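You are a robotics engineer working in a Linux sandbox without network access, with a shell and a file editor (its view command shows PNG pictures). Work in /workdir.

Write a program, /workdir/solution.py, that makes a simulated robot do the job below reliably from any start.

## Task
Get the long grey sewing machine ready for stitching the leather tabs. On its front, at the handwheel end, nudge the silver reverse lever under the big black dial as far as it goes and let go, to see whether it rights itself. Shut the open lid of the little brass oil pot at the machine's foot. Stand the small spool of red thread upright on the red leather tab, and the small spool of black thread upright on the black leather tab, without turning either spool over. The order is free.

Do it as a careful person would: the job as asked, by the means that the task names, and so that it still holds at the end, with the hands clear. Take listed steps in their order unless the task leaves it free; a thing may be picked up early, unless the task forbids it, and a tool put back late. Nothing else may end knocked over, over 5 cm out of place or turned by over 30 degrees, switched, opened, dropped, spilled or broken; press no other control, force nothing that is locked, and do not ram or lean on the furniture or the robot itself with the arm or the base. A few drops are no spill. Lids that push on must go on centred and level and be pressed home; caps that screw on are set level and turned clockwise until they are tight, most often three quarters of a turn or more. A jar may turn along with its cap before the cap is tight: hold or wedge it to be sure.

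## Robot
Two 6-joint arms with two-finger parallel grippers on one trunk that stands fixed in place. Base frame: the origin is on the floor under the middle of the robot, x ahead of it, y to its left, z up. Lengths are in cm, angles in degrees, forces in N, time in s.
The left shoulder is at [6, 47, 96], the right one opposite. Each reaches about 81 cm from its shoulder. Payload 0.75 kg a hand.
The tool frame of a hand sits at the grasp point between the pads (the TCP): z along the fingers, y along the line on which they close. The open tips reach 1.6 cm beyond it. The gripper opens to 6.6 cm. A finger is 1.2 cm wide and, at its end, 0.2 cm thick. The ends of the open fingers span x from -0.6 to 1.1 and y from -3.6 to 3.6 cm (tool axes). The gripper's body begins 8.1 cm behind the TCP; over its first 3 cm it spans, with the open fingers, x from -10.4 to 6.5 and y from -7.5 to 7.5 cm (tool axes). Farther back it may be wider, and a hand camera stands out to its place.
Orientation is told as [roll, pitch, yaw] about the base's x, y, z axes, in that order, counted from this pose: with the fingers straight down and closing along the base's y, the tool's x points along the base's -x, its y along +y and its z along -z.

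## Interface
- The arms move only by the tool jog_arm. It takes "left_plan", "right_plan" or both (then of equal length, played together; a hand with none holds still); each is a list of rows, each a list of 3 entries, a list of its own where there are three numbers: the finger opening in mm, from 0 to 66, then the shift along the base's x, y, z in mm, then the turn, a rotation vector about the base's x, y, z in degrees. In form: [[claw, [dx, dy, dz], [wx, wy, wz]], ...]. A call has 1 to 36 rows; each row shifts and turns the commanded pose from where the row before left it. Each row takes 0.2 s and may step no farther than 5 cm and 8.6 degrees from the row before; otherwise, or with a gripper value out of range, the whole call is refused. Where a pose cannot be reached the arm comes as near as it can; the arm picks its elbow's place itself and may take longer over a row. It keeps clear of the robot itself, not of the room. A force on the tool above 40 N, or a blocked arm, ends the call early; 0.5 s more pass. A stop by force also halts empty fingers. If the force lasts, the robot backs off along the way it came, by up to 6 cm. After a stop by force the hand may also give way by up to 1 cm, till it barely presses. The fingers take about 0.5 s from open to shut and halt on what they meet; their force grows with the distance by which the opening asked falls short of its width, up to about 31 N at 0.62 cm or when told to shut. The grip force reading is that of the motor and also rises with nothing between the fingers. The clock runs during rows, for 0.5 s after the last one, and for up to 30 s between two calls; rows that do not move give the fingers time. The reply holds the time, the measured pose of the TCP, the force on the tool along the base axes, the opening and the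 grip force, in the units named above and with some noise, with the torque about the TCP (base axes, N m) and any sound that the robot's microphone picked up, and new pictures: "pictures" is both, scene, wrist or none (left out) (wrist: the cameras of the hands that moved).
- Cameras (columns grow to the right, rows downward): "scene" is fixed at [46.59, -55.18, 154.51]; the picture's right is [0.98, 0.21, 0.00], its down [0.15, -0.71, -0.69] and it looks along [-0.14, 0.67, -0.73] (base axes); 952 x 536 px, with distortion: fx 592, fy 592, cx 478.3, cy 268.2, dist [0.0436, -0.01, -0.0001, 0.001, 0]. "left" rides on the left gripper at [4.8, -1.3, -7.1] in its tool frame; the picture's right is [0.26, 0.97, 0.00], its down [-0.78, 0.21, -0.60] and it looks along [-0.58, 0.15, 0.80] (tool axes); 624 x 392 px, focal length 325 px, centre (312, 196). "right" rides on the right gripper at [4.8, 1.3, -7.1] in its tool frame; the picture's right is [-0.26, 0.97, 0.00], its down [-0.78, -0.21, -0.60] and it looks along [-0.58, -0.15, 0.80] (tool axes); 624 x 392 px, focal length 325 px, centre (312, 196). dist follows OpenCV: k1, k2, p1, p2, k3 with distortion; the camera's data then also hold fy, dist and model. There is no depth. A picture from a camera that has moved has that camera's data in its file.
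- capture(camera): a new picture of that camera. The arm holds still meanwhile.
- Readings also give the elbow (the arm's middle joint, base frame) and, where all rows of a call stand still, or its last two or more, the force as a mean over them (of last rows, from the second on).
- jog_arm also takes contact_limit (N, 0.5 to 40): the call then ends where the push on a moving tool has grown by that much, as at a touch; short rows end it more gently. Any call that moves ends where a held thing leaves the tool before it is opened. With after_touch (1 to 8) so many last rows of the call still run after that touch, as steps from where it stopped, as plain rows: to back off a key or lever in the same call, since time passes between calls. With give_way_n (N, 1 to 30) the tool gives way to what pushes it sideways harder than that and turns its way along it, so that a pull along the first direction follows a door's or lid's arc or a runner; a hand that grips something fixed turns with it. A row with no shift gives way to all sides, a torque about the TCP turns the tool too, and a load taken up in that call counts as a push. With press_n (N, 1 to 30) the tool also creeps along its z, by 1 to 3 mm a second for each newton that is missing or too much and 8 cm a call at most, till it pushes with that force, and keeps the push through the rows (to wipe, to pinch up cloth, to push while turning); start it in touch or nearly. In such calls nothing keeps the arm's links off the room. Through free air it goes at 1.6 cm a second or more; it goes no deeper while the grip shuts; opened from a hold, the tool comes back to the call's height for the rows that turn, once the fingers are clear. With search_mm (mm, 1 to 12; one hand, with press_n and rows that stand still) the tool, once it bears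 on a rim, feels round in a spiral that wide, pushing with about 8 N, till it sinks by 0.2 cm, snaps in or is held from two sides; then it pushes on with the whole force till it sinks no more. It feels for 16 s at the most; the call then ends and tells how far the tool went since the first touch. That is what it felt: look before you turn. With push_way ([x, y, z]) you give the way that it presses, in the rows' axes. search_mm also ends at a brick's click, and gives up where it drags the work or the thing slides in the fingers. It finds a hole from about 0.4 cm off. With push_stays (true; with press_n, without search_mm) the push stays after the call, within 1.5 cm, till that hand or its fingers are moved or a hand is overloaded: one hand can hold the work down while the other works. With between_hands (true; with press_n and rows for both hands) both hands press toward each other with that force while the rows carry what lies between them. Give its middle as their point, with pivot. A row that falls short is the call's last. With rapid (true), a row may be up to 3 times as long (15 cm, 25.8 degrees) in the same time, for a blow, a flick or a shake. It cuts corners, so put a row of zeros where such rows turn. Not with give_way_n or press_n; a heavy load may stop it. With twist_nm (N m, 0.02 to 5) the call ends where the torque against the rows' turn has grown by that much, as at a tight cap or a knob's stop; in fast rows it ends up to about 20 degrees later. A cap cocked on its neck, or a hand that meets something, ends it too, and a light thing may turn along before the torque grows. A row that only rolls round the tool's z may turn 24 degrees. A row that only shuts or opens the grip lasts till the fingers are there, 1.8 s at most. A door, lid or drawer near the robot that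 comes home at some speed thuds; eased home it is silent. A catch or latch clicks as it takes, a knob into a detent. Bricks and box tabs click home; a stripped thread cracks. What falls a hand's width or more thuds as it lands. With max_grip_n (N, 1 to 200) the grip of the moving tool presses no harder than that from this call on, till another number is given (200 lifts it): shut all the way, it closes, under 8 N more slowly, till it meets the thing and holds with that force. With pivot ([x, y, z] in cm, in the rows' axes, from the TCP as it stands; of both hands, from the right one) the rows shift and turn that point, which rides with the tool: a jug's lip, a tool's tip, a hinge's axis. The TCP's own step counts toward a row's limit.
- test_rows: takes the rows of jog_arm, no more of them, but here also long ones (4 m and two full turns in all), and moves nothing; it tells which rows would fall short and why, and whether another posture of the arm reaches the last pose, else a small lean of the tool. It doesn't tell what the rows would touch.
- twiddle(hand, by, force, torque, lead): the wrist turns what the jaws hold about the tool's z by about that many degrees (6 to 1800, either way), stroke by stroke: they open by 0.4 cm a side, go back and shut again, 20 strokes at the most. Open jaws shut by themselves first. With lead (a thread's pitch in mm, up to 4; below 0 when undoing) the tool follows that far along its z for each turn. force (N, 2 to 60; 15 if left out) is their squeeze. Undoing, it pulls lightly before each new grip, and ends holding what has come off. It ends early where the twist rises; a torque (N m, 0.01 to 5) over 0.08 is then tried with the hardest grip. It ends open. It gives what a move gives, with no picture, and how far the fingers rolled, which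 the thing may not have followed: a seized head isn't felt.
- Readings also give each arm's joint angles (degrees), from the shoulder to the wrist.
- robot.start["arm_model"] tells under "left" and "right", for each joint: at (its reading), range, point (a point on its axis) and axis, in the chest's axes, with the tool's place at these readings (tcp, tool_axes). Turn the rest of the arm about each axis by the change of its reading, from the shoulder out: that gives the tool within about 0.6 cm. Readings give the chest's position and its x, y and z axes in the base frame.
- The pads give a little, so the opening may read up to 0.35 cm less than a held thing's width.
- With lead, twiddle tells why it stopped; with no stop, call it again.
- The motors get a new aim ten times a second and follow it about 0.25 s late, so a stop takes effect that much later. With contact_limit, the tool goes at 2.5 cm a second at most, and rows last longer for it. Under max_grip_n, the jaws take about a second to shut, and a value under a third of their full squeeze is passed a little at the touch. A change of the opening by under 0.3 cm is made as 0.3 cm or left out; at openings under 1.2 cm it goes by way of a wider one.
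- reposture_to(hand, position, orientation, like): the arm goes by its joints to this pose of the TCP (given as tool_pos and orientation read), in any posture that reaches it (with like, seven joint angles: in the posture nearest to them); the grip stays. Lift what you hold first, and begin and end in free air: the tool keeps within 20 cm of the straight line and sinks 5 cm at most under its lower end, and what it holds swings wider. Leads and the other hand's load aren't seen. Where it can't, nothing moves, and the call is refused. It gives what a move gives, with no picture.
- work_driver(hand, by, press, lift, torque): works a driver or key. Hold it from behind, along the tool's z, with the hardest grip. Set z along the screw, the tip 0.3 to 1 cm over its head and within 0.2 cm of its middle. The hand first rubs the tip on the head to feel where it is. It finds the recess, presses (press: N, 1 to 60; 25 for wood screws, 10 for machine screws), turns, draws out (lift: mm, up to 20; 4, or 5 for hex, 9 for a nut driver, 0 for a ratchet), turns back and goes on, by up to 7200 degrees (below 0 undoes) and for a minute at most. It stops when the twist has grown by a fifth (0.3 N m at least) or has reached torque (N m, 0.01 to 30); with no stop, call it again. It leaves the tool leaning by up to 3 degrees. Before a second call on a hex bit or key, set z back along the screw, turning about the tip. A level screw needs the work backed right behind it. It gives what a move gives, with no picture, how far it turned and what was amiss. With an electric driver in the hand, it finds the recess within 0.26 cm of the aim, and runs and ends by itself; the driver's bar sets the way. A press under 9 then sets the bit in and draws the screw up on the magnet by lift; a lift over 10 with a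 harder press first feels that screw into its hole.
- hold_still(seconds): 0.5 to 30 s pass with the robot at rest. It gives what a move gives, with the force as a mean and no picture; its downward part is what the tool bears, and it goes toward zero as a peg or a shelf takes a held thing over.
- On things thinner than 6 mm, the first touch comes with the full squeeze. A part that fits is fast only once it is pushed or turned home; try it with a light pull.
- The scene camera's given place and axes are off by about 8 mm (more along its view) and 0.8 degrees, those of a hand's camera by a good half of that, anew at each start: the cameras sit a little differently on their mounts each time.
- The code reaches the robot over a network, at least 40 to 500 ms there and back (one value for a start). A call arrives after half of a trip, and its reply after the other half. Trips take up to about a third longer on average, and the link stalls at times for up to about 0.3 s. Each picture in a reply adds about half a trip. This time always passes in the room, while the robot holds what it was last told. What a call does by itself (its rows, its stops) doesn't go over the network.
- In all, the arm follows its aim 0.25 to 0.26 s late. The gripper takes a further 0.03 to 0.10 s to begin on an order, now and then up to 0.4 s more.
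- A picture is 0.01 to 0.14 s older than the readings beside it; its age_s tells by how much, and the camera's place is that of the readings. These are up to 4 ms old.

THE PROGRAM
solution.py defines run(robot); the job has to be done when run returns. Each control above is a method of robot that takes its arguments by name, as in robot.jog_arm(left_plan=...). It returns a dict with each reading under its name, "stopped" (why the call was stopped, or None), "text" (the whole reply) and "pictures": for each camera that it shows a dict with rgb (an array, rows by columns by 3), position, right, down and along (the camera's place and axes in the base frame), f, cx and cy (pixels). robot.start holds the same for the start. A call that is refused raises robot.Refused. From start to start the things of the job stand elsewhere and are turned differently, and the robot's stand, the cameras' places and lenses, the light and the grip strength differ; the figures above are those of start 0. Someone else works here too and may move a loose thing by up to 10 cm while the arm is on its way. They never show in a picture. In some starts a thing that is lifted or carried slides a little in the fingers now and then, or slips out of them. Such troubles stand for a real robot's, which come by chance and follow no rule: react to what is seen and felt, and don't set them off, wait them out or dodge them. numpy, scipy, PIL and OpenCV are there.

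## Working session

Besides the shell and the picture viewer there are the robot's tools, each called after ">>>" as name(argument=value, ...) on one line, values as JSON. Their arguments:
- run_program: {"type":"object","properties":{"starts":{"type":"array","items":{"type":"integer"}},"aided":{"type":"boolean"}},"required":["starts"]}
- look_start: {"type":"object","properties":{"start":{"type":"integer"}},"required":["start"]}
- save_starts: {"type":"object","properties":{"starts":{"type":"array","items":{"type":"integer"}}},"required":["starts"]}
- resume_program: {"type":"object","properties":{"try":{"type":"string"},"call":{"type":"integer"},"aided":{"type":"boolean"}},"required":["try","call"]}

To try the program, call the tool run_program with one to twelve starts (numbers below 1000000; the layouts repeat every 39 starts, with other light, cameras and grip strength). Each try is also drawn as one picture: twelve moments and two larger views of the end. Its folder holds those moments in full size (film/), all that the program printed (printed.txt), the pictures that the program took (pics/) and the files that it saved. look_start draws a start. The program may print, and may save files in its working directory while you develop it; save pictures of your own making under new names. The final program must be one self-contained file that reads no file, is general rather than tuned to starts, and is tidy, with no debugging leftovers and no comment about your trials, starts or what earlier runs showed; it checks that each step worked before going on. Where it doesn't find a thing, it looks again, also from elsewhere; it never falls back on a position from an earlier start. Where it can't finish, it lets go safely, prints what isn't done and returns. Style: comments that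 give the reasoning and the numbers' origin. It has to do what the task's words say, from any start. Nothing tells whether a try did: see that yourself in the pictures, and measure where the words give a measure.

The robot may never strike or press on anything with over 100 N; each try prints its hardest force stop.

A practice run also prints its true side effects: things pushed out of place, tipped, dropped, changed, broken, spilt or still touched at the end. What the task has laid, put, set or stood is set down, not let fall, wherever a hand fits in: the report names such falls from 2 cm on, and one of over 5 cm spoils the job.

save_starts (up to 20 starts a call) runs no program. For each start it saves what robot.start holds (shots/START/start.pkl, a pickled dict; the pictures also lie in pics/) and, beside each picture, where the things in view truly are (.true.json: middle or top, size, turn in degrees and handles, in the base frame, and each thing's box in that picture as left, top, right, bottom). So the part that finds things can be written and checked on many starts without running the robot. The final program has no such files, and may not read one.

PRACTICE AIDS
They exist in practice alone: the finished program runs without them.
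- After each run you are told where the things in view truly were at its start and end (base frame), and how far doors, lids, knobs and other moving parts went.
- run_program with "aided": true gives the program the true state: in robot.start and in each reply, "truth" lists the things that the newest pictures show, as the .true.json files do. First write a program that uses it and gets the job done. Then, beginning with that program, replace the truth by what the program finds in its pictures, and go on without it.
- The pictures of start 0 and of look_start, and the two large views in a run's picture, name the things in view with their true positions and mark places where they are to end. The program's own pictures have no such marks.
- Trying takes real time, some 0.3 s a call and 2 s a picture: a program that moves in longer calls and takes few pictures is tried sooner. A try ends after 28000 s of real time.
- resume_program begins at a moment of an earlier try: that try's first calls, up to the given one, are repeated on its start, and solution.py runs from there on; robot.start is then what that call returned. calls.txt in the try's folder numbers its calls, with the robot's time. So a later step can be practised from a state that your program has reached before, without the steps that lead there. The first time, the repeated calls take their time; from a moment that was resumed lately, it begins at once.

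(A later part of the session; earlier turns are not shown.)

View /workdir/view/sc0.png

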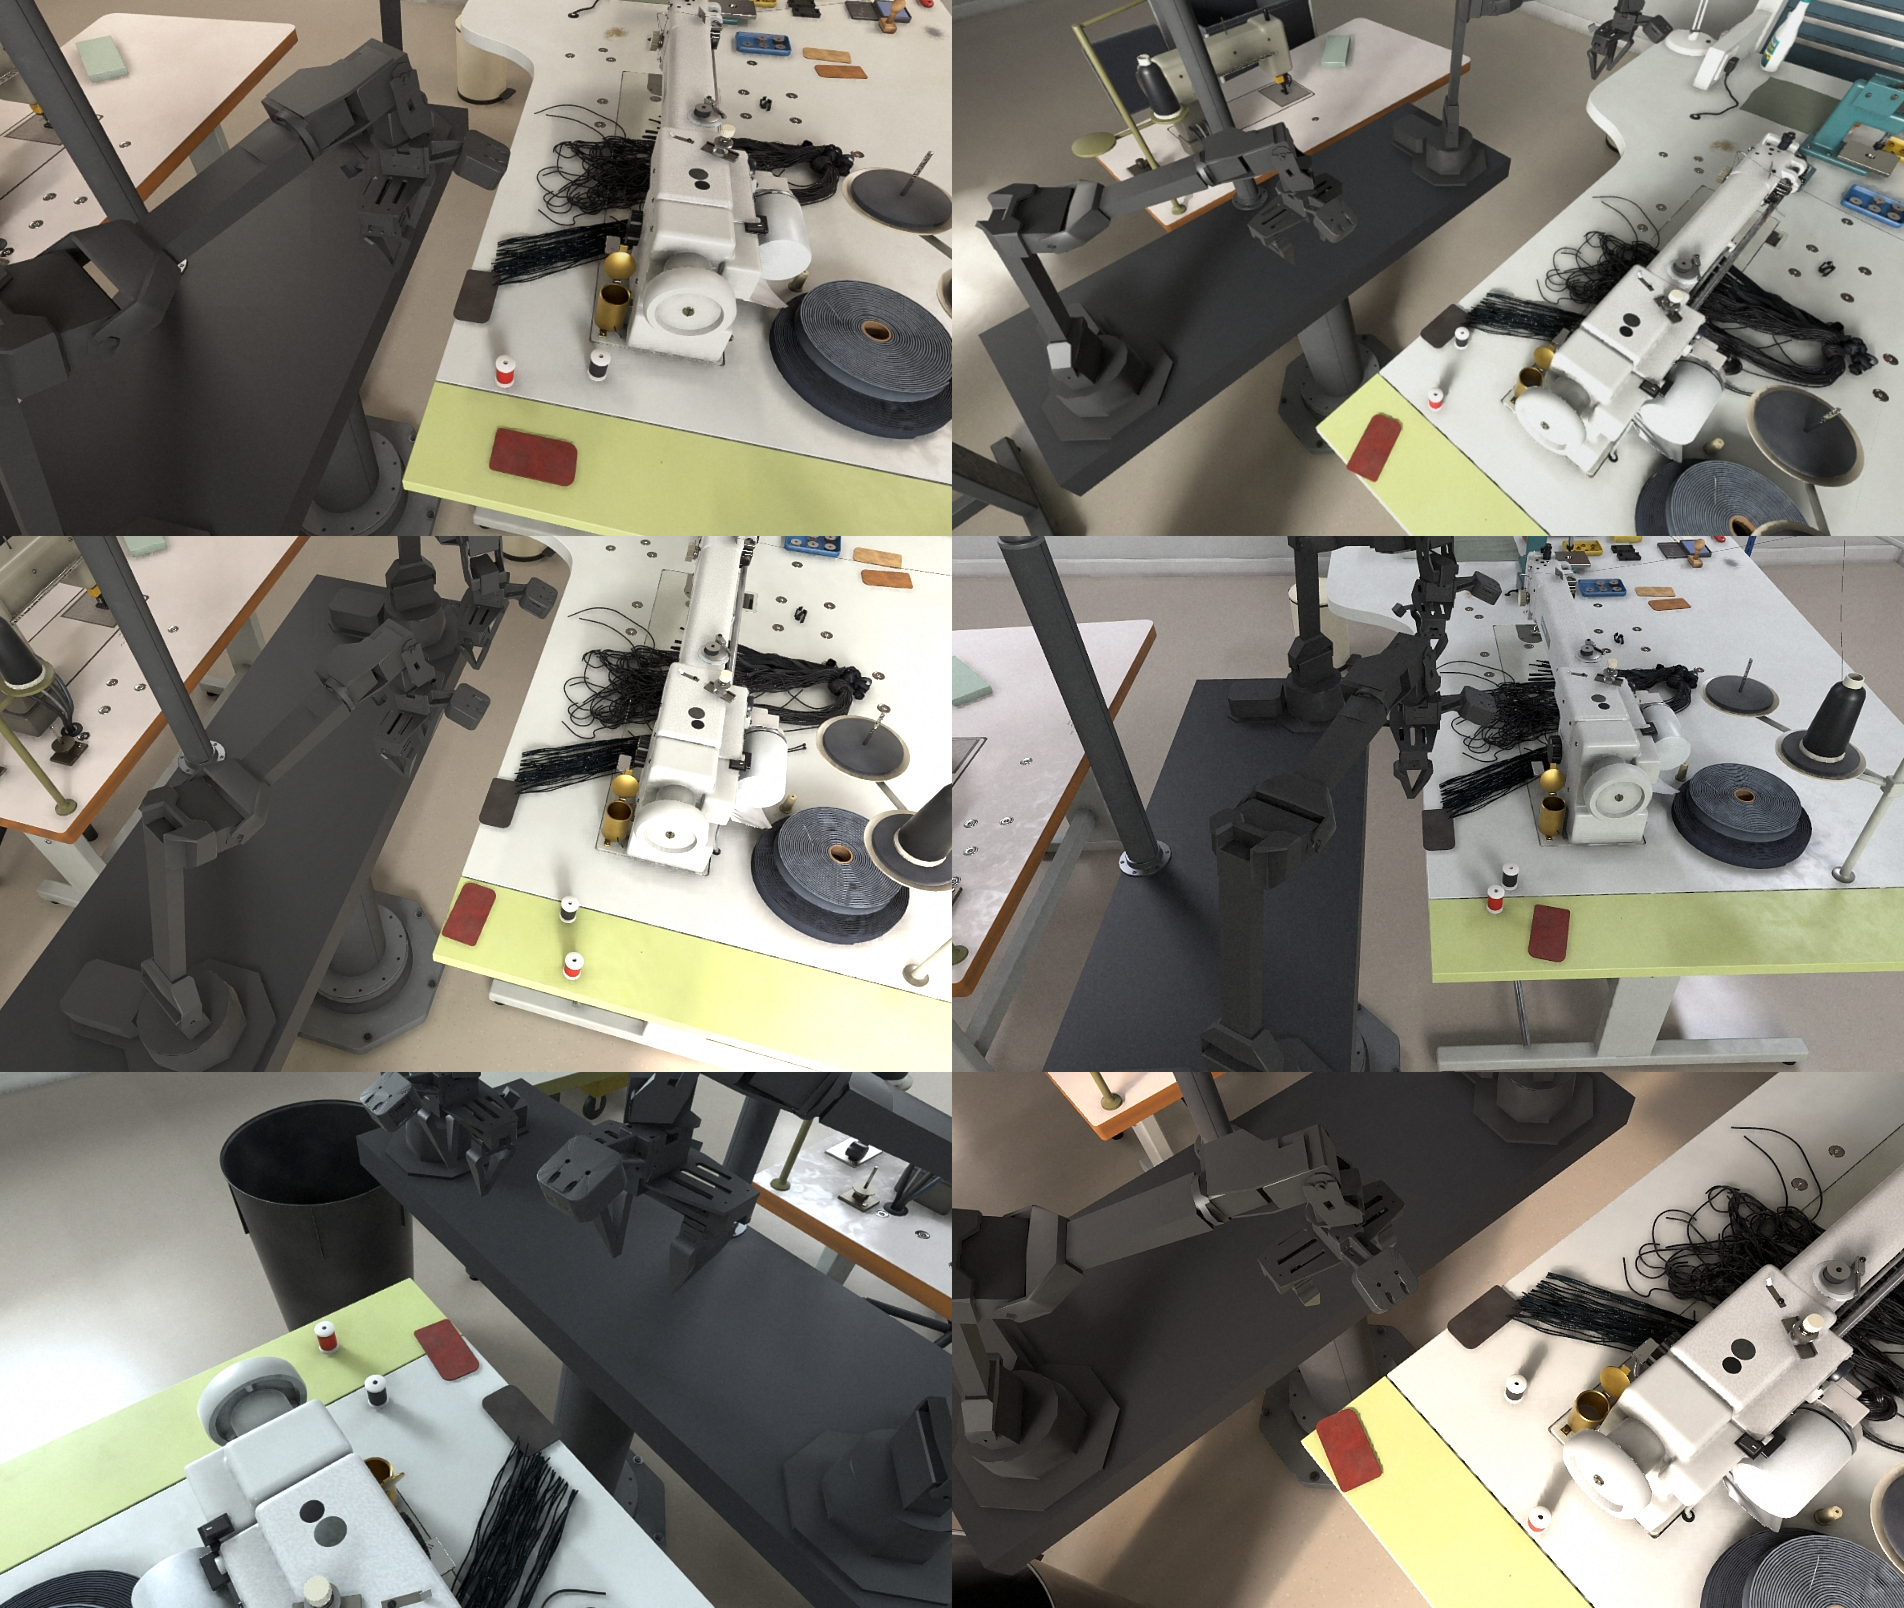

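```bash
cd /workdir; python3 -c "
from PIL import Image
import json
ss=[0,2,4,5,9,13,14,15,17,20,21,23]
im=Image.new('RGB',(480*4,480*3))
for i,s in enumerate(ss):
    t=json.load(open(f'shots/{s}/pics/000_scene.true.json'))['things']
    b=[x for x in t if x['name']=='reverse lever'][0]['box']
    b2=[x for x in t if x['name']=='oil reservoir lid'][0]['box']
    cx=(b[0]+b[2]+b2[0]+b2[2])//4; cy=(b[1]+b[3]+b2[1]+b2[3])//4
    im.paste(Image.open(f'shots/{s}/pics/000_scene.png').crop((cx-80,cy-80,cx+80,cy+80)).resize((480,480),Image.BICUBIC),((i%4)*480,(i//4)*480))
im.save('view/z.png')
"
```

```text
(no output)
```

View /workdir/view/z.png

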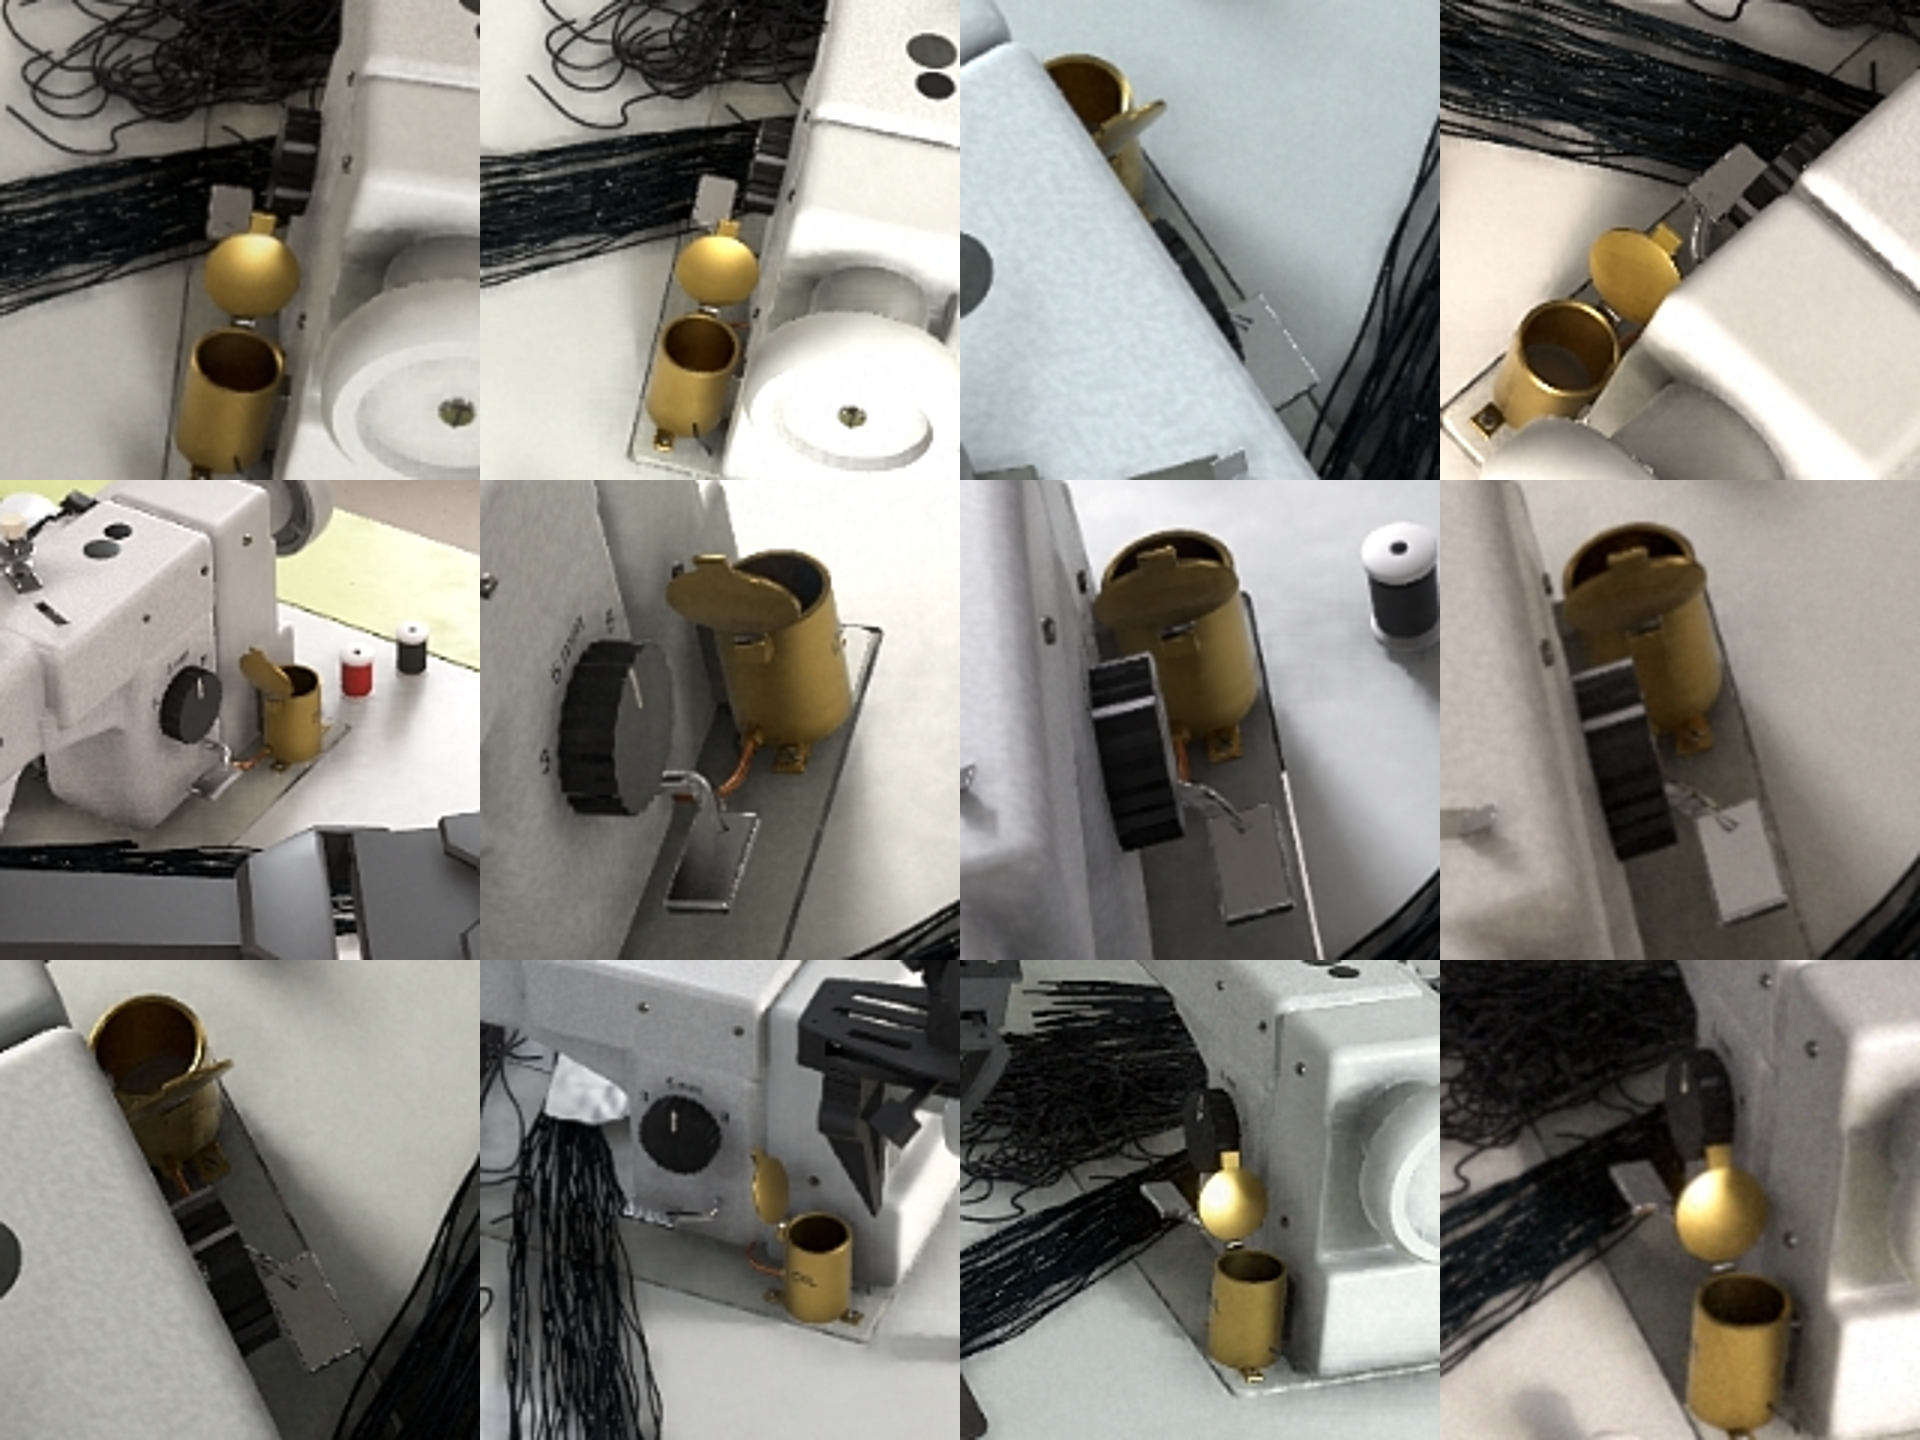

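```bash
cd /workdir; cat > dev/camerr.py <<'E'
import json,pickle,numpy as np
def proj(c,P):
    d=np.array(P)-c['position']; x,y,z=d@c['right'],d@c['down'],d@c['along']
    u,v=x/z,y/z
    if 'dist' in c:
        k1,k2,p1,p2,k3=c['dist']; r=u*u+v*v; s=1+k1*r+k2*r*r
        u,v=u*s+2*p1*u*v+p2*(r+2*u*u),v*s+p1*(r+2*v*v)+2*p2*u*v
    return np.array([c['f']*u+c['cx'],c['f']*v+c['cy']]),z
for s in range(26):
    d=pickle.load(open(f'shots/{s}/start.pkl','rb'))
    out=f'{s:2d}'
    for cam in('scene','right','left'):
        c=d['pictures'][cam]
        t=json.load(open(f'shots/{s}/pics/000_{cam}.true.json'))['things']
        e=[]
        for x in t:
            if x['name'] in('thread spool','stitch length dial') and 'box' in x:
                b=x['box']; p,z=proj(c,x['centre'])
                e.append((np.array([b[0]+b[2],b[1]+b[3]])/2-p))
        out+=f'  {cam} f={c["f"]:.0f} {"D" if "dist" in c else ""}'+(str(np.round(np.degrees(np.median(e,0)/c['f']),1)) if e else '-')
    print(out,d['right_orientation'],d['left_orientation'])
E
python3 dev/camerr.py
python3 -c "
from PIL import Image
ss=[2,3,7,8,13,14]
im=Image.new('RGB',(624*3,392*4))
for i,s in enumerate(ss):
    im.paste(Image.open(f'shots/{s}/pics/000_left.png'),((i%3)*624,(i//3)*392*2))
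    im.paste(Image.open(f'shots/{s}/pics/000_right.png'),((i%3)*624,(i//3)*392*2+392))
im.save('view/z.png')
"
```

```text
 0  scene f=592 D[0.6 1. ]  right f=325 [ 1.1 -0.3]  left f=325 - [-0.6, 0.3, 0.2] [-1.5, 1.6, 0.1]
 1  scene f=482 D[-0.3  1.3]  right f=325 [-1.3  2.4]  left f=325 - [-0.6, 0.2, 0.1] [-1.5, 1.4, 0.1]
 2  scene f=710 D[ 0.3 -0.2]  right f=325 [ 2.4 -3.4]  left f=325 [ 2.3 -0.9] [-0.6, 0.5, 0.1] [0.5, 0.4, 0.1]
 3  scene f=710 D[ 0.4 -0.7]  right f=325 [0.7 0.1]  left f=325 [0.5 0.3] [-0.5, 0.2, 0.0] [0.4, 0.4, 0.0]
 4  scene f=648 D[-0.2 -0. ]  right f=325 [-0.6  1. ]  left f=325 [-5.5 -3.8] [-0.6, 0.4, 0.0] [0.5, 0.4, -0.1]
 5  scene f=710 D[ 0.4 -1.3]  right f=325 [1.3 0.6]  left f=325 - [-0.6, 0.4, 0.1] [-1.8, 1.3, 0.1]
 6  scene f=615 D[0.4 0.2]  right f=325 [ 0.7 -0. ]  left f=325 - [-0.4, 0.3, 0.2] [-1.2, 1.6, 0.0]
 7  scene f=579 D[ 1.2 -0.4]  right f=325 [0.9 3.3]  left f=325 [-2.8 -0.2] [-0.5, 0.3, 0.0] [0.7, 0.3, 0.0]
 8  scene f=653 D[ 0.6 -0.1]  right f=325 [-0.2 -0.3]  left f=325 [-0.6 -3.5] [-0.6, 0.4, 0.1] [0.6, 0.4, 0.0]
 9  scene f=710 D[ 0.3 -0.3]  right f=325 [0.9 1.7]  left f=325 - [-0.5, 0.3, 0.0] [-1.2, 1.6, 0.1]
10  scene f=710 D[ 1.2 -0.2]  right f=325 [-1.7  0.9]  left f=325 - [-0.7, 0.3, 0.0] [-1.6, 1.4, 0.0]
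11  scene f=710 D[0.5 0.2]  right f=325 [-3.7  0.7]  left f=325 - [-0.7, 0.4, 0.1] [-1.2, 1.0, 0.1]
12  scene f=695 D[ 0.2 -0. ]  right f=325 [ 2.7 -0.8]  left f=325 - [-0.6, 0.3, 0.1] [-1.5, 1.5, 0.1]
13  scene f=710 D[0.5 0.7]  right f=325 [ 2.  -3.1]  left f=325 [-1.3  1.7] [-0.6, 0.4, 0.1] [0.6, 0.3, 0.0]
14  scene f=710 D[-0.2  0.2]  right f=325 [-1.   2.1]  left f=325 [ 0.4 -2.1] [-0.5, 0.3, 0.1] [0.4, 0.3, 0.0]
15  scene f=710 D[ 0.1 -0.2]  right f=325 [0.6 1.7]  left f=325 [-2.7  1. ] [-0.5, 0.3, 0.2] [0.6, 0.3, 0.1]
16  scene f=710 D[-0.1 -0.3]  right f=325 [-2.4 -0.1]  left f=325 - [-0.6, 0.3, 0.0] [-1.5, 1.4, 0.0]
17  scene f=662 D[-0.5 -0. ]  right f=325 [1.2 0.2]  left f=325 [0.9 2.1] [-0.6, 0.3, 0.1] [0.5, 0.4, 0.0]
18  scene f=632 D[0.1 1.2]  right f=325 [-0.6  2.2]  left f=325 [-1.8 -1.9] [-0.6, 0.3, 0.0] [0.5, 0.4, -0.1]
19  scene f=592 D[-0.1  0.1]  right f=325 [ 1.1 -3. ]  left f=325 [-0.9  2.2] [-0.6, 0.4, 0.1] [0.4, 0.4, 0.0]
20  scene f=710 D[-0.1 -0.3]  right f=325 [-3.2 -1.3]  left f=325 - [-0.5, 0.3, 0.0] [-1.2, 1.8, 0.0]
21  scene f=710 D[-0.8 -0.4]  right f=325 [-0.7  4.2]  left f=325 [-0.6  1.4] [-0.7, 0.4, 0.1] [0.6, 0.4, 0.0]
22  scene f=642 D[1.1 1. ]  right f=325 [0.8 1. ]  left f=325 [0.1 2.2] [-0.7, 0.3, 0.1] [0.5, 0.5, 0.0]
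23  scene f=660 D[-0.3 -0.7]  right f=325 [-0.3 -1.3]  left f=325 [1.3 0.7] [-0.5, 0.4, 0.0] [0.6, 0.3, 0.0]
24  scene f=685 D[ 0.1 -0.2]  right f=325 [-3.5  3.6]  left f=325 - [-0.5, 0.1, 0.1] [-1.1, 1.2, 0.1]
25  scene f=710 D[1.1 1.6]  right f=325 [ 1.7 -1.1]  left f=325 [-0.7 -2.5] [-0.5, 0.3, 0.0] [0.4, 0.4, 0.0]
```

View /workdir/view/z.png

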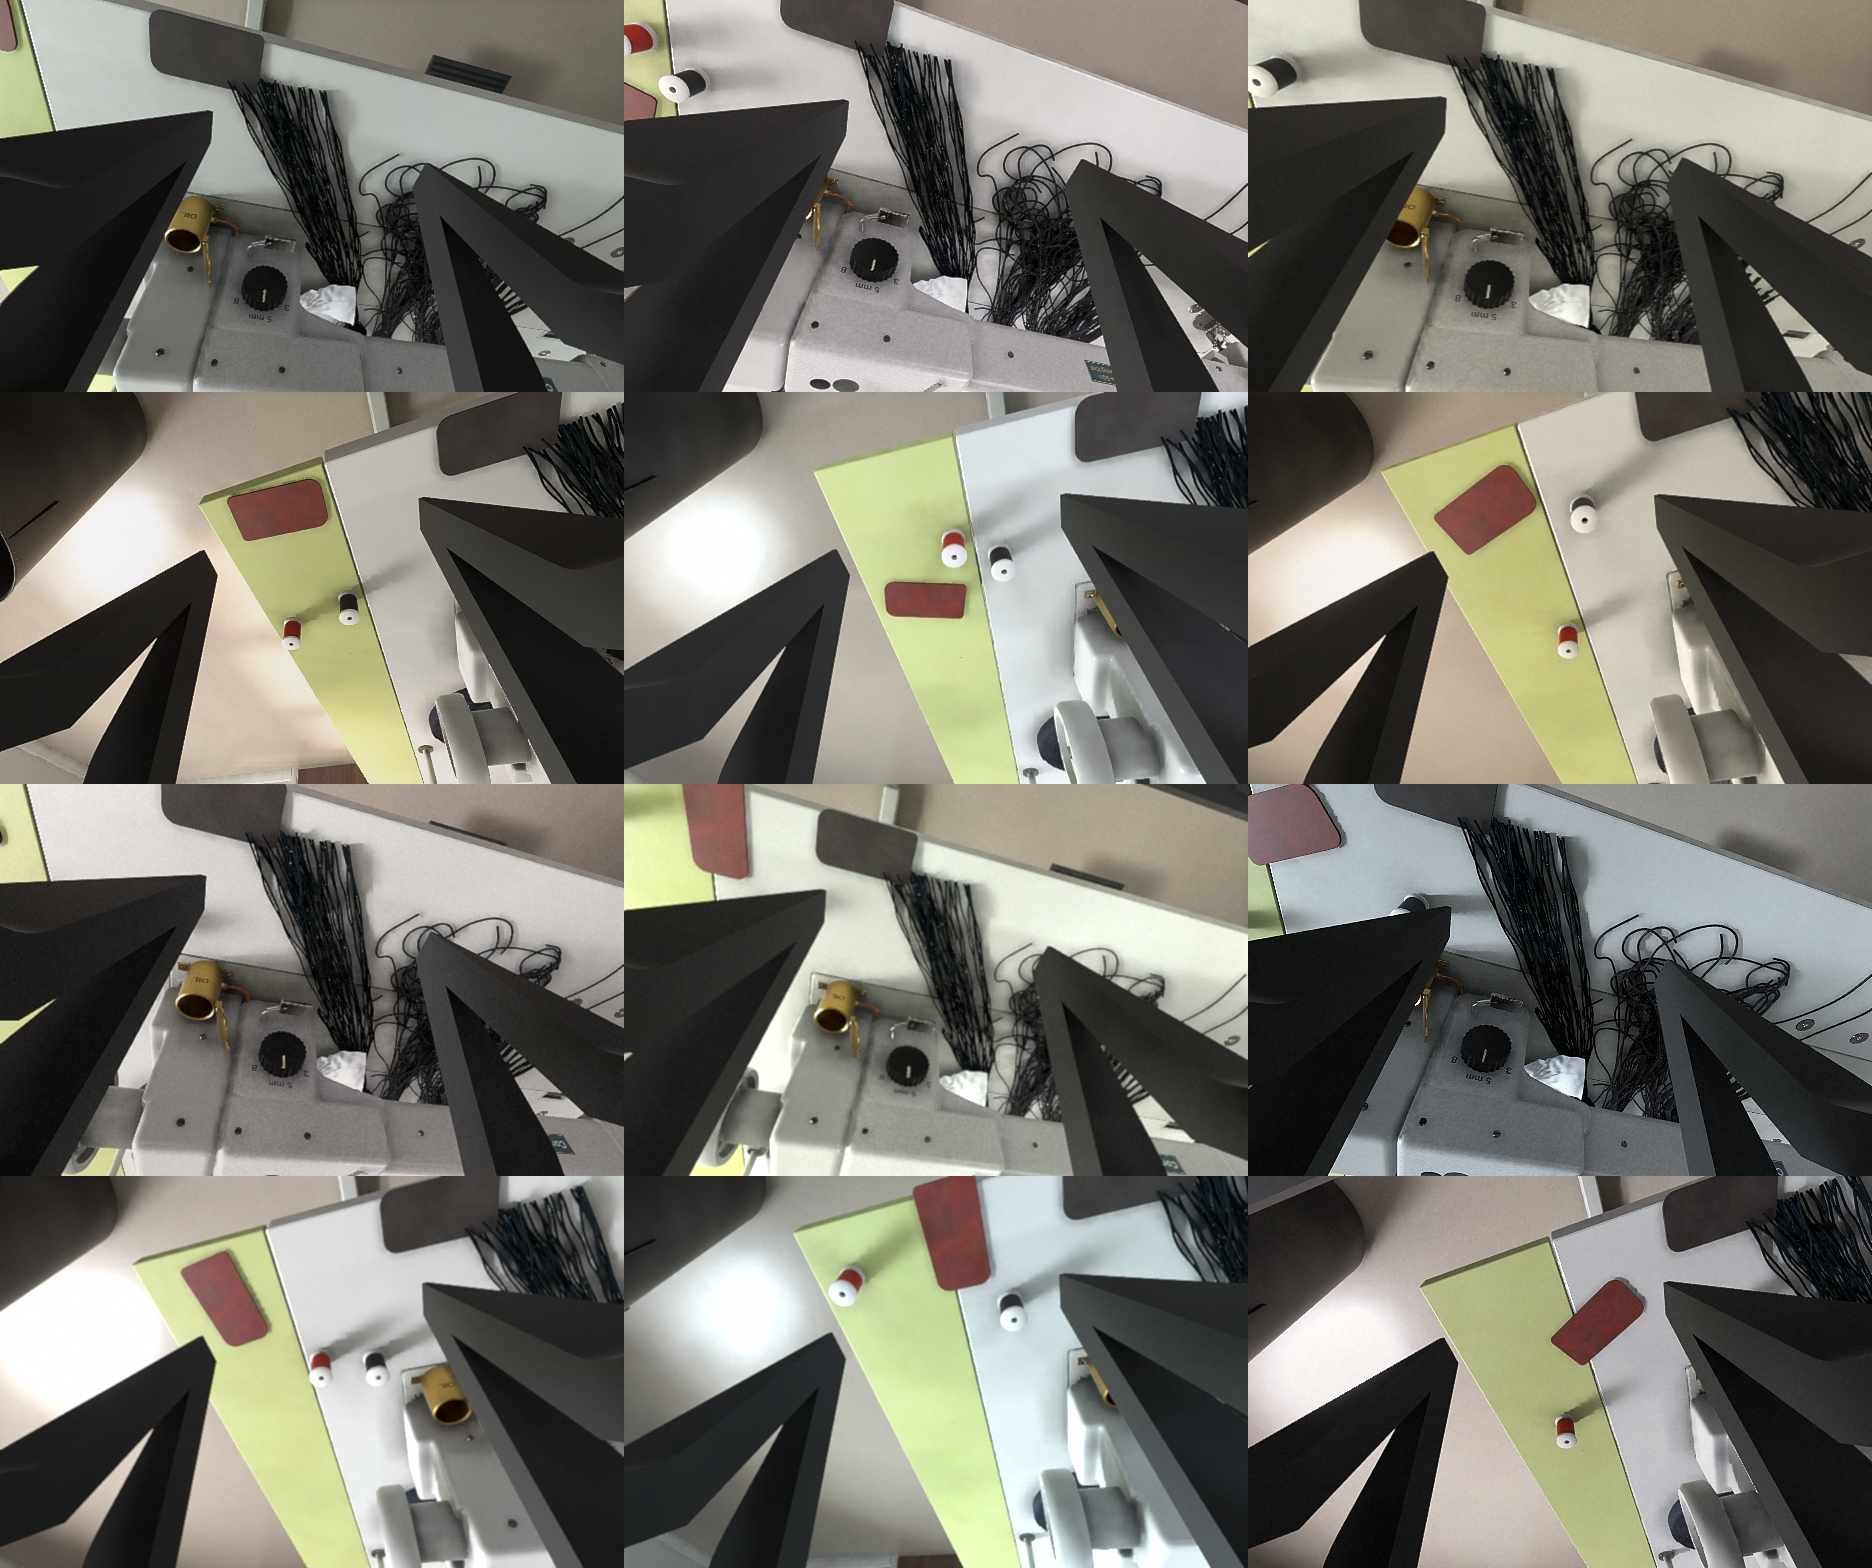

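```bash
cd /workdir; cat > dev/base.py <<'E'
import numpy as np, pickle
from scipy.spatial.transform import Rotation as Rot
R0=np.diag([-1.,1,-1])
def ori(yaw,tilt,roll=0):
    return Rot.from_euler('z',yaw,degrees=True).as_matrix()@Rot.from_euler('y',-tilt,degrees=True).as_matrix()@R0@Rot.from_euler('z',roll,degrees=True).as_matrix()
LOG=[]
class Arm:
    def __init__(s,robot,side):
        s.r=robot;s.side=side;s.take(robot.start);s.cp=s.p.copy();s.cR=s.R.copy();s.claw=66
    def take(s,rep,tag=''):
        s.rep=rep
        s.p=np.array(rep[s.side+'_tool_pos']);s.R=Rot.from_euler('xyz',rep[s.side+'_orientation'],degrees=True).as_matrix()@R0
        LOG.append((tag,s.side,rep))
    def rows(s,p,R,step=3,astep=7,claw=None):
        if claw is not None: s.claw=claw
        d=np.array(p)-s.cp; w=Rot.from_matrix(R@s.cR.T).as_rotvec(degrees=True)
        n=int(max(1,np.ceil(np.linalg.norm(d)/step),np.ceil(np.linalg.norm(w)/astep)))
        s.cp=np.array(p,float);s.cR=R
        return [[s.claw,(d*10/n).tolist(),(w/n).tolist()]]*n
    def jog(s,rows,tag='',**k):
        rep=s.r.jog_arm(**{s.side+'_plan':rows},**k); s.take(rep,tag)
        print(tag,'t',rep['time_s'],'cmd',s.cp.round(2),'err',(s.p-s.cp).round(2),Rot.from_matrix(s.R@s.cR.T).as_rotvec(degrees=True).round(1),'F',rep[s.side+'_wrist_force'],'w',rep[s.side+'_gripper_width'],rep[s.side+'_finger_force'],rep['stopped'])
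        return rep
    def go(s,p,R,tag='',claw=None,step=3,**k):
        return s.jog(s.rows(p,R,claw=claw,step=step),tag,**k)
def dump():
    pickle.dump(LOG,open('log.pkl','wb'))
def thing(rep,name):
    t=rep['truth']
    if isinstance(t,dict): t=t.get('things',t)
    return [x for x in t if x['name']==name]
E
cat > dev/e1.py <<'E'
def run(robot):
    print(type(robot.start['truth']),str(robot.start['truth'])[:300])
    L=Arm(robot,'left');Rr=Arm(robot,'right')
    try:
        z=[[66,[0,0,0],[0,0,0]]]
        L.jog(z,'zero');L.jog(z,'zero');L.jog(z,'zero')
        L.go([32,35,110],ori(-30,10),'a')
        L.go([38,24,102],ori(-20,20),'b',pictures='wrist')
        print(L.rep['text'])
        L.go([44,17,96],ori(-10,30),'c',pictures='wrist')
        L.go([47,17,93],ori(-10,35),'d',pictures='both')
        L.go([47,17,93],ori(-10,35),'e',claw=0,pictures='wrist')
        L.go([47,9,95],ori(-20,40),'f',claw=66,pictures='wrist')
        L.go([45,14,98],ori(0,45),'g',pictures='wrist')
        L.go([32,35,110],ori(-30,10),'h')
        Rr.go([36,-12,98],ori(45,10),'r1',pictures='wrist')
        Rr.go([37,-10,92],ori(45,20),'r2',pictures='wrist')
        Rr.go([37.5,-9.8,88.5],ori(45,25),'r3',pictures='both')
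        print(robot.test_rows(right_plan=[[66,[0,200,0],[0,0,0]],[66,[-200,0,0],[0,0,0]]]))
    finally: dump()
E
cat dev/base.py dev/e1.py > solution.py
```

```text
(no output)
```

>>> run_program(starts=[0], aided=true)

```text
start 0: the program ran to its end; ended at 24 s after 15 calls; force stops 0; side effects: reverse lever was not taken as far as it goes; picture: runs/003_start0/film.png
truly, at the start (base frame, cm): reverse lever middle [52.8, 17.5, 87.1], turned to -0.0 degrees (shut 0.0, open 22.0); oil reservoir lid middle [53.3, 10.1, 91.2], turned to 110.0 degrees (shut 0.0, open 110.0); thread spool middle [39.4, -7.7, 84.1], turned 25.0 degrees; leather tab middle [45.4, -18.5, 82.1], turned -90.0 degrees; thread spool middle [52.3, -3.6, 84.1], turned 166.0 degrees; leather tab middle [32.0, 7.0, 82.3], turned -180.0 degrees; thread take-up lever middle [56.4, 77.1, 100.9], turned to 0.0 degrees (shut 0.0, open 45.0); thread tension knob middle [55.6, 73.6, 96.7], turned to 120.0 degrees (shut 0.0, open 240.0); loose elastic cord middle [44.6, 64.2, 82.2]; loose elastic cord middle [44.4, 59.6, 82.1]; handwheel middle [61.2, -1.2, 98.4], turned to 0.0 degrees (shut 0.0, open 360.0); presser foot middle [63.1, 81.6, 85.8], slid to 0.79 (shut 0.0, open 1.1); bobbin slide plate middle [60.4, 85.1, 82.1], slid to 0.0 (shut 0.0, open 5.0); stitch length dial middle [54.8, 17.5, 92.5], turned to 60.0 degrees (shut 0.0, open 120.0)
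truly, at the end (base frame, cm): reverse lever middle [52.8, 17.5, 87.1], turned to -0.0 degrees (shut 0.0, open 22.0); oil reservoir lid middle [53.3, 10.1, 91.2], turned to 110.0 degrees (shut 0.0, open 110.0); thread spool middle [33.1, -5.7, 84.1], turned 19.0 degrees; leather tab middle [45.4, -18.5, 82.1], turned -90.0 degrees; thread spool middle [52.3, -3.6, 84.1], turned 166.0 degrees; leather tab middle [32.0, 7.0, 82.3], turned -180.0 degrees; handwheel middle [61.2, -1.2, 98.4], turned to 0.0 degrees (shut 0.0, open 360.0); wound bobbin middle [62.2, 32.9, 105.0], turned 90.0 degrees; bobbin winder latch middle [63.7, 35.0, 105.0], turned to 0.0 degrees (shut 0.0, open 46.0); stitch length dial middle [54.8, 17.5, 92.5], turned to 60.0 degrees (shut 0.0, open 120.0); winder tension knob middle [64.6, 23.5, 107.7], turned to 90.0 degrees (shut 0.0, open 180.0); thin cord middle [53.2, 29.4, 82.7]; thin cord middle [53.4, 29.1, 82.7]; thin cord middle [53.2, 29.5, 82.4]; thin cord middle [53.3, 29.1, 82.4]; thin cord middle [53.3, 28.7, 82.2]
truly, parts that move: reverse lever turns from 0 (shut) to 22 (open) degrees: -0 at the start, -0 to -0 on the way, -0 at the end; oil reservoir lid turns from 0 (shut) to 110 (open) degrees: 110 at the start, 110 to 110 on the way, 110 at the end; thread take-up lever turns from 0 (shut) to 45 (open) degrees: 0 at the start, 0 to 0 on the way, 0 at the end; thread tension knob turns from 0 (shut) to 240 (open) degrees: 120 at the start, 120 to 120 on the way, 120 at the end; handwheel turns from 0 (shut) to 360 (open) degrees: 0 at the start, 0 to 0 on the way, 0 at the end; presser foot slides from 0 (shut) to 11 (open) mm: 7.9 at the start, 7.9 to 7.9 on the way, 7.9 at the end; bobbin slide plate slides from 0 (shut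) to 50 (open) mm: 0 at the start, 0 to 0 on the way, 0 at the end; stitch length dial turns from 0 (shut) to 120 (open) degrees: 60 at the start, 60 to 60 on the way, 60 at the end
d', 'centre': [53.3, 10.1, 91.2], 'handles': [[53.3, 11.1, 93.9]], 'moves': 'turns', 'axis': [-1.0, 0.0, 0.0], 'pivot': [53.3, 9.2, 88.6], 'now': 110.0, 'shut_open': [0.0, 110.0]}, {'name': 'thread spool', 'centre': [33.1, -5.7, 84.1], 'size': [2.8, 2.8, 4.3], 'yaw': 19.0, 'tilt': 0, 'foot_top_z': [82.0, 86.3]}, {'name': 'leather tab', 'centre': [45.4, -18.5, 82.1], 'size': [6.0, 11.0, 0.3], 'yaw': -90.0, 'tilt': 0, 'foot_top_z': [82.0, 82.3]}, {'name': 'thread spool', 'centre': [52.3, -3.6, 84.1], 'size': [2.8, 2.8, 4.3], 'yaw': 166.0, 'tilt': 0, 'foot_top_z': [82.0, 86.3]}, {'name': 'leather tab', 'centre': [32.0, 7.0, 82.3], 'size': [6.0, 11.0, 0.3], 'yaw': -180.0, 'tilt': 2, 'foot_top_z': [82.0, 82.6]}, {'name': 'handwheel', 'centre': [61.2, -1.2, 98.4], 'handles': [[61.2, -2.5, 98.4]], 'moves': 'turns', 'axis': [0.0, 1.0, 0.0], 'pivot': [61.2, -0.9, 98.4], 'now': 0.0, 'shut_open': [0.0, 360.0]}, {'name': 'wound bobbin', 'centre': [62.2, 32.9, 105.0], 'size': [2.6, 2.6, 1.0], 'yaw': 90.0, 'tilt': 0, 'foot_top_z': [104.5, 105.5]}, {'name': 'bobbin winder latch', 'centre': [63.7, 35.0, 105.0], 'handles': [[65.6, 32.3, 104.7]], 'moves': 'turns', 'axis': [0.0, 0.0, 1.0], 'pivot': [63.1, 36.0, 104.3], 'now': 0.0, 'shut_open': [0.0, 46.0]}, {'name': 'stitch length dial', 'centre': [54.8, 17.5, 92.5], 'handles': [[54.8, 17.5, 92.5]], 'moves': 'turns', 'axis': [1.0, 0.0, 0.0], 'pivot': [55.7, 17.5, 92.5], 'now': 60.0, 'shut_open': [0.0, 120.0]}, {'name': 'winder tension knob', 'centre': [64.6, 23.5, 107.7], 'handles': [[64.6, 23.5, 107.7]], 'moves': 'turns', 'axis': [0.0, 0.0, -1.0], 'pivot': [64.6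, 23.5, 107.2], 'now': 90.0, 'shut_open': [0.0, 180.0]}, {'name': 'thin cord', 'centre': [53.2, 29.4, 82.7], 'corners': [[32.8, 19.7, 82.6], [32.8, 19.7, 82.6], [74.5, 37.2, 83.5], [74.5, 37.2, 83.5]], 'top_z': 83.6}, {'name': 'thin cord', 'centre': [53.4, 29.1, 82.7], 'corners': [[32.9, 19.3, 82.4], [32.9, 19.3, 82.4], [74.5, 37.4, 83.1], [74.5, 37.4, 83.1]], 'top_z': 83.1}, {'name': 'thin cord', 'centre': [53.2, 29.5, 82.4], 'corners': [[32.8, 19.6, 82.4], [32.8, 19.6, 82.4], [74.4, 37.5, 82.9], [74.4, 37.5, 82.9]], 'top_z': 82.9}, {'name': 'thin cord', 'centre': [53.3, 29.1, 82.4], 'corners': [[32.9, 19.1, 82.1], [32.9, 19.1, 82.1], [74.5, 37.4, 82.7], [74.5, 37.4, 82.7]], 'top_z': 82.8}, {'name': 'thin cord', 'centre': [53.3, 28.7, 82.2], 'corners': [[33.0, 18.1, 82.1], [33.0, 18.1, 82.1], [74.5, 37.2, 82.4], [74.5, 37.2, 82.4]], 'top_z': 82.4}], 'pictures': {}}
```

```bash
cd /workdir; ls runs/003_start0 runs/003_start0/pics; cut -c1-330 runs/003_start0/printed.txt; cat runs/003_start0/calls.txt | head -5; cat > dev/mont.py <<'E'
import sys
from PIL import Image,ImageDraw
def mont(files,out='view/z.png',cols=3,w=624,h=392):
    n=len(files);rows=(n+cols-1)//cols
    im=Image.new('RGB',(w*min(cols,n),h*rows))
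    for i,f in enumerate(files):
        x=(Image.open(f) if isinstance(f,str) else Image.fromarray(f)).convert('RGB').resize((w,h),Image.BICUBIC)
        if isinstance(f,str): ImageDraw.Draw(x).text((3,3),f[-40:],fill=(255,255,0))
        im.paste(x,((i%cols)*w,(i//cols)*h))
    im.save(out)
if __name__=='__main__': mont(sys.argv[1:])
E
python3 dev/mont.py $(ls runs/003_start0/pics/*.png | grep -v 000_)
```

```text
runs/003_start0:
calls.txt
film
film.png
log.pkl
pics
printed.txt
solution.py

runs/003_start0/pics:
000_left.json
000_left.png
000_right.json
000_right.png
000_scene.json
000_scene.png
006_left.json
006_left.png
007_left.json
007_left.png
008_left.json
008_left.png
008_scene.json
008_scene.png
009_left.json
009_left.png
010_left.json
010_left.png
011_left.json
011_left.png
014_right.json
014_right.png
015_right.json
015_right.png
016_right.json
016_right.png
016_scene.json
016_scene.png
<class 'list'> [{'name': 'reverse lever', 'centre': [52.8, 17.5, 87.1], 'handles': [[52.2, 18.5, 87.5]], 'moves': 'turns', 'axis': [0.0, -1.0, 0.0], 'pivot': [58.0, 15.0, 87.0], 'now': -0.0, 'shut_open': [0.0, 22.0]}, {'name': 'oil reservoir lid', 'centre': [53.3, 10.1, 91.2], 'handles': [[53.3, 11.1, 93.9]], 'mov
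zero t 0.8 cmd [ 30.65  74.02 108.76] err [ 0.03 -0.01  0.  ] [ 0.1  0.  -0. ] F [-0.1, -0.8, 0.5] w 6.61 0.1 None
zero t 1.8 cmd [ 30.65  74.02 108.76] err [0.03 0.   0.  ] [ 0.1  0.  -0. ] F [0.4, -0.3, 0.5] w 6.61 0.1 None
zero t 2.7 cmd [ 30.65  74.02 108.76] err [0.03 0.   0.  ] [ 0.1  0.  -0. ] F [0.0, -1.7, 0.9] w 6.61 0.0 None
a t 6.2 cmd [ 32.  35. 110.] err [-0.25  0.21  0.19] [ 0.7 -0.1  0.5] F [-9.0, 4.2, -6.6] w 6.61 0.1 None
b t 8.0 cmd [ 38.  24. 102.] err [-0.18  0.2   0.35] [ 0.6 -0.1  0.3] F [-4.6, 5.6, 0.6] w 6.61 0.0 None
time_s: 8.0
left_tool_pos: [37.82, 24.2, 102.35]
left_orientation: [0.6, -19.9, -19.9]
left_wrist_force: [-4.6, 5.6, 0.6]
left_torque: [0.13, 0.25, 0.01]
left_gripper_width: 6.61
left_finger_force: 0.0
left_joint angles: [39.2, -5.2, 0.0, 105.3, -8.0, 61.5, 22.0]
left_elbow: [8.49, 44.99, 126.4]
right_tool_pos: [27.21, -10.14, 109.89]
right_orientation: [-0.6, 0.3, 0.2]
right_wrist_force: [3.1, 4.7, 3.7]
right_torque: [-0.19, 0.15, 0.03]
right_gripper_width: 6.61
right_finger_force: 0.0
right_joint angles: [60.1, 14.8, 0.0, 62.9, 0.0, 102.9, 59.9]
right_elbow: [12.69, -35.41, 123.51]
left joints allow a turn about the tool's z of: [190.0, -150.0]
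chest position: [0.01, -0.0, 96.0]
chest axes: [[1.0, 0.0, 0.0], [0.0, 1.0, 0.0], [0.0, 0.0, 1.0]]
c t 9.6 cmd [44. 17. 96.] err [-0.36  0.28  0.  ] [1.2 0.2 0.5] F [-9.7, 10.6, -0.5] w 6.61 0.0 None
d t 11.0 cmd [47. 17. 93.] err [-0.15 -0.12  0.47] [ 0.8 -0.6  0.4] F [1.9, -1.6, 6.3] w 6.61 0.0 None
e t 12.6 cmd [47. 17. 93.] err [-0.18 -0.06  0.31] [ 0.6 -0.3  0.8] F [-2.8, 1.6, 4.7] w 0.0 24.1 None
f t 14.1 cmd [47.  9. 95.] err [-0.21  0.42 -0.13] [0.8 0.  1.1] F [-9.2, 13.0, 0.3] w 6.59 0.0 None
g t 15.7 cmd [45. 14. 98.] err [ 0.07 -0.11 -1.41] [2.  0.9 0.5] F [10.4, -12.1, -2.4] w 6.59 0.0 None
h t 18.7 cmd [ 32.  35. 110.] err [ 0.13 -0.3  -0.5 ] [1.3 0.7 0.1] F [1.2, -2.3, -7.9] w 6.59 0.0 None
r1 t 20.9 cmd [ 36. -12.  98.] err [-0.23 -0.11  0.1 ] [ 0.3  1.  -0.2] F [4.6, 7.4, 4.2] w 6.61 0.0 None
r2 t 22.3 cmd [ 37. -10.  92.] err [-0.16 -0.28  0.66] [0.8 0.8 0.1] F [2.9, 1.1, 5.3] w 6.61 0.0 None
r3 t 23.5 cmd [37.5 -9.8 88.5] err [-0.26 -0.16  0.66] [0.8 0.6 0.4] F [1.7, 2.1, 6.7] w 6.61 0.1 None
{'stopped': None, 'text': 'every row is in reach', 'every row is in reach': '', 'truth': [{'name': 'reverse lever', 'centre': [52.8, 17.5, 87.1], 'handles': [[52.2, 18.5, 87.5]], 'moves': 'turns', 'axis': [0.0, -1.0, 0.0], 'pivot': [58.0, 15.0, 87.0], 'now': -0.0, 'shut_open': [0.0, 22.0]}, {'name': 'oil reservoir lid', 'centre'
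1 0.8 s jog_arm
2 1.8 s jog_arm
3 2.7 s jog_arm
4 6.2 s jog_arm
5 8.0 s jog_arm
```

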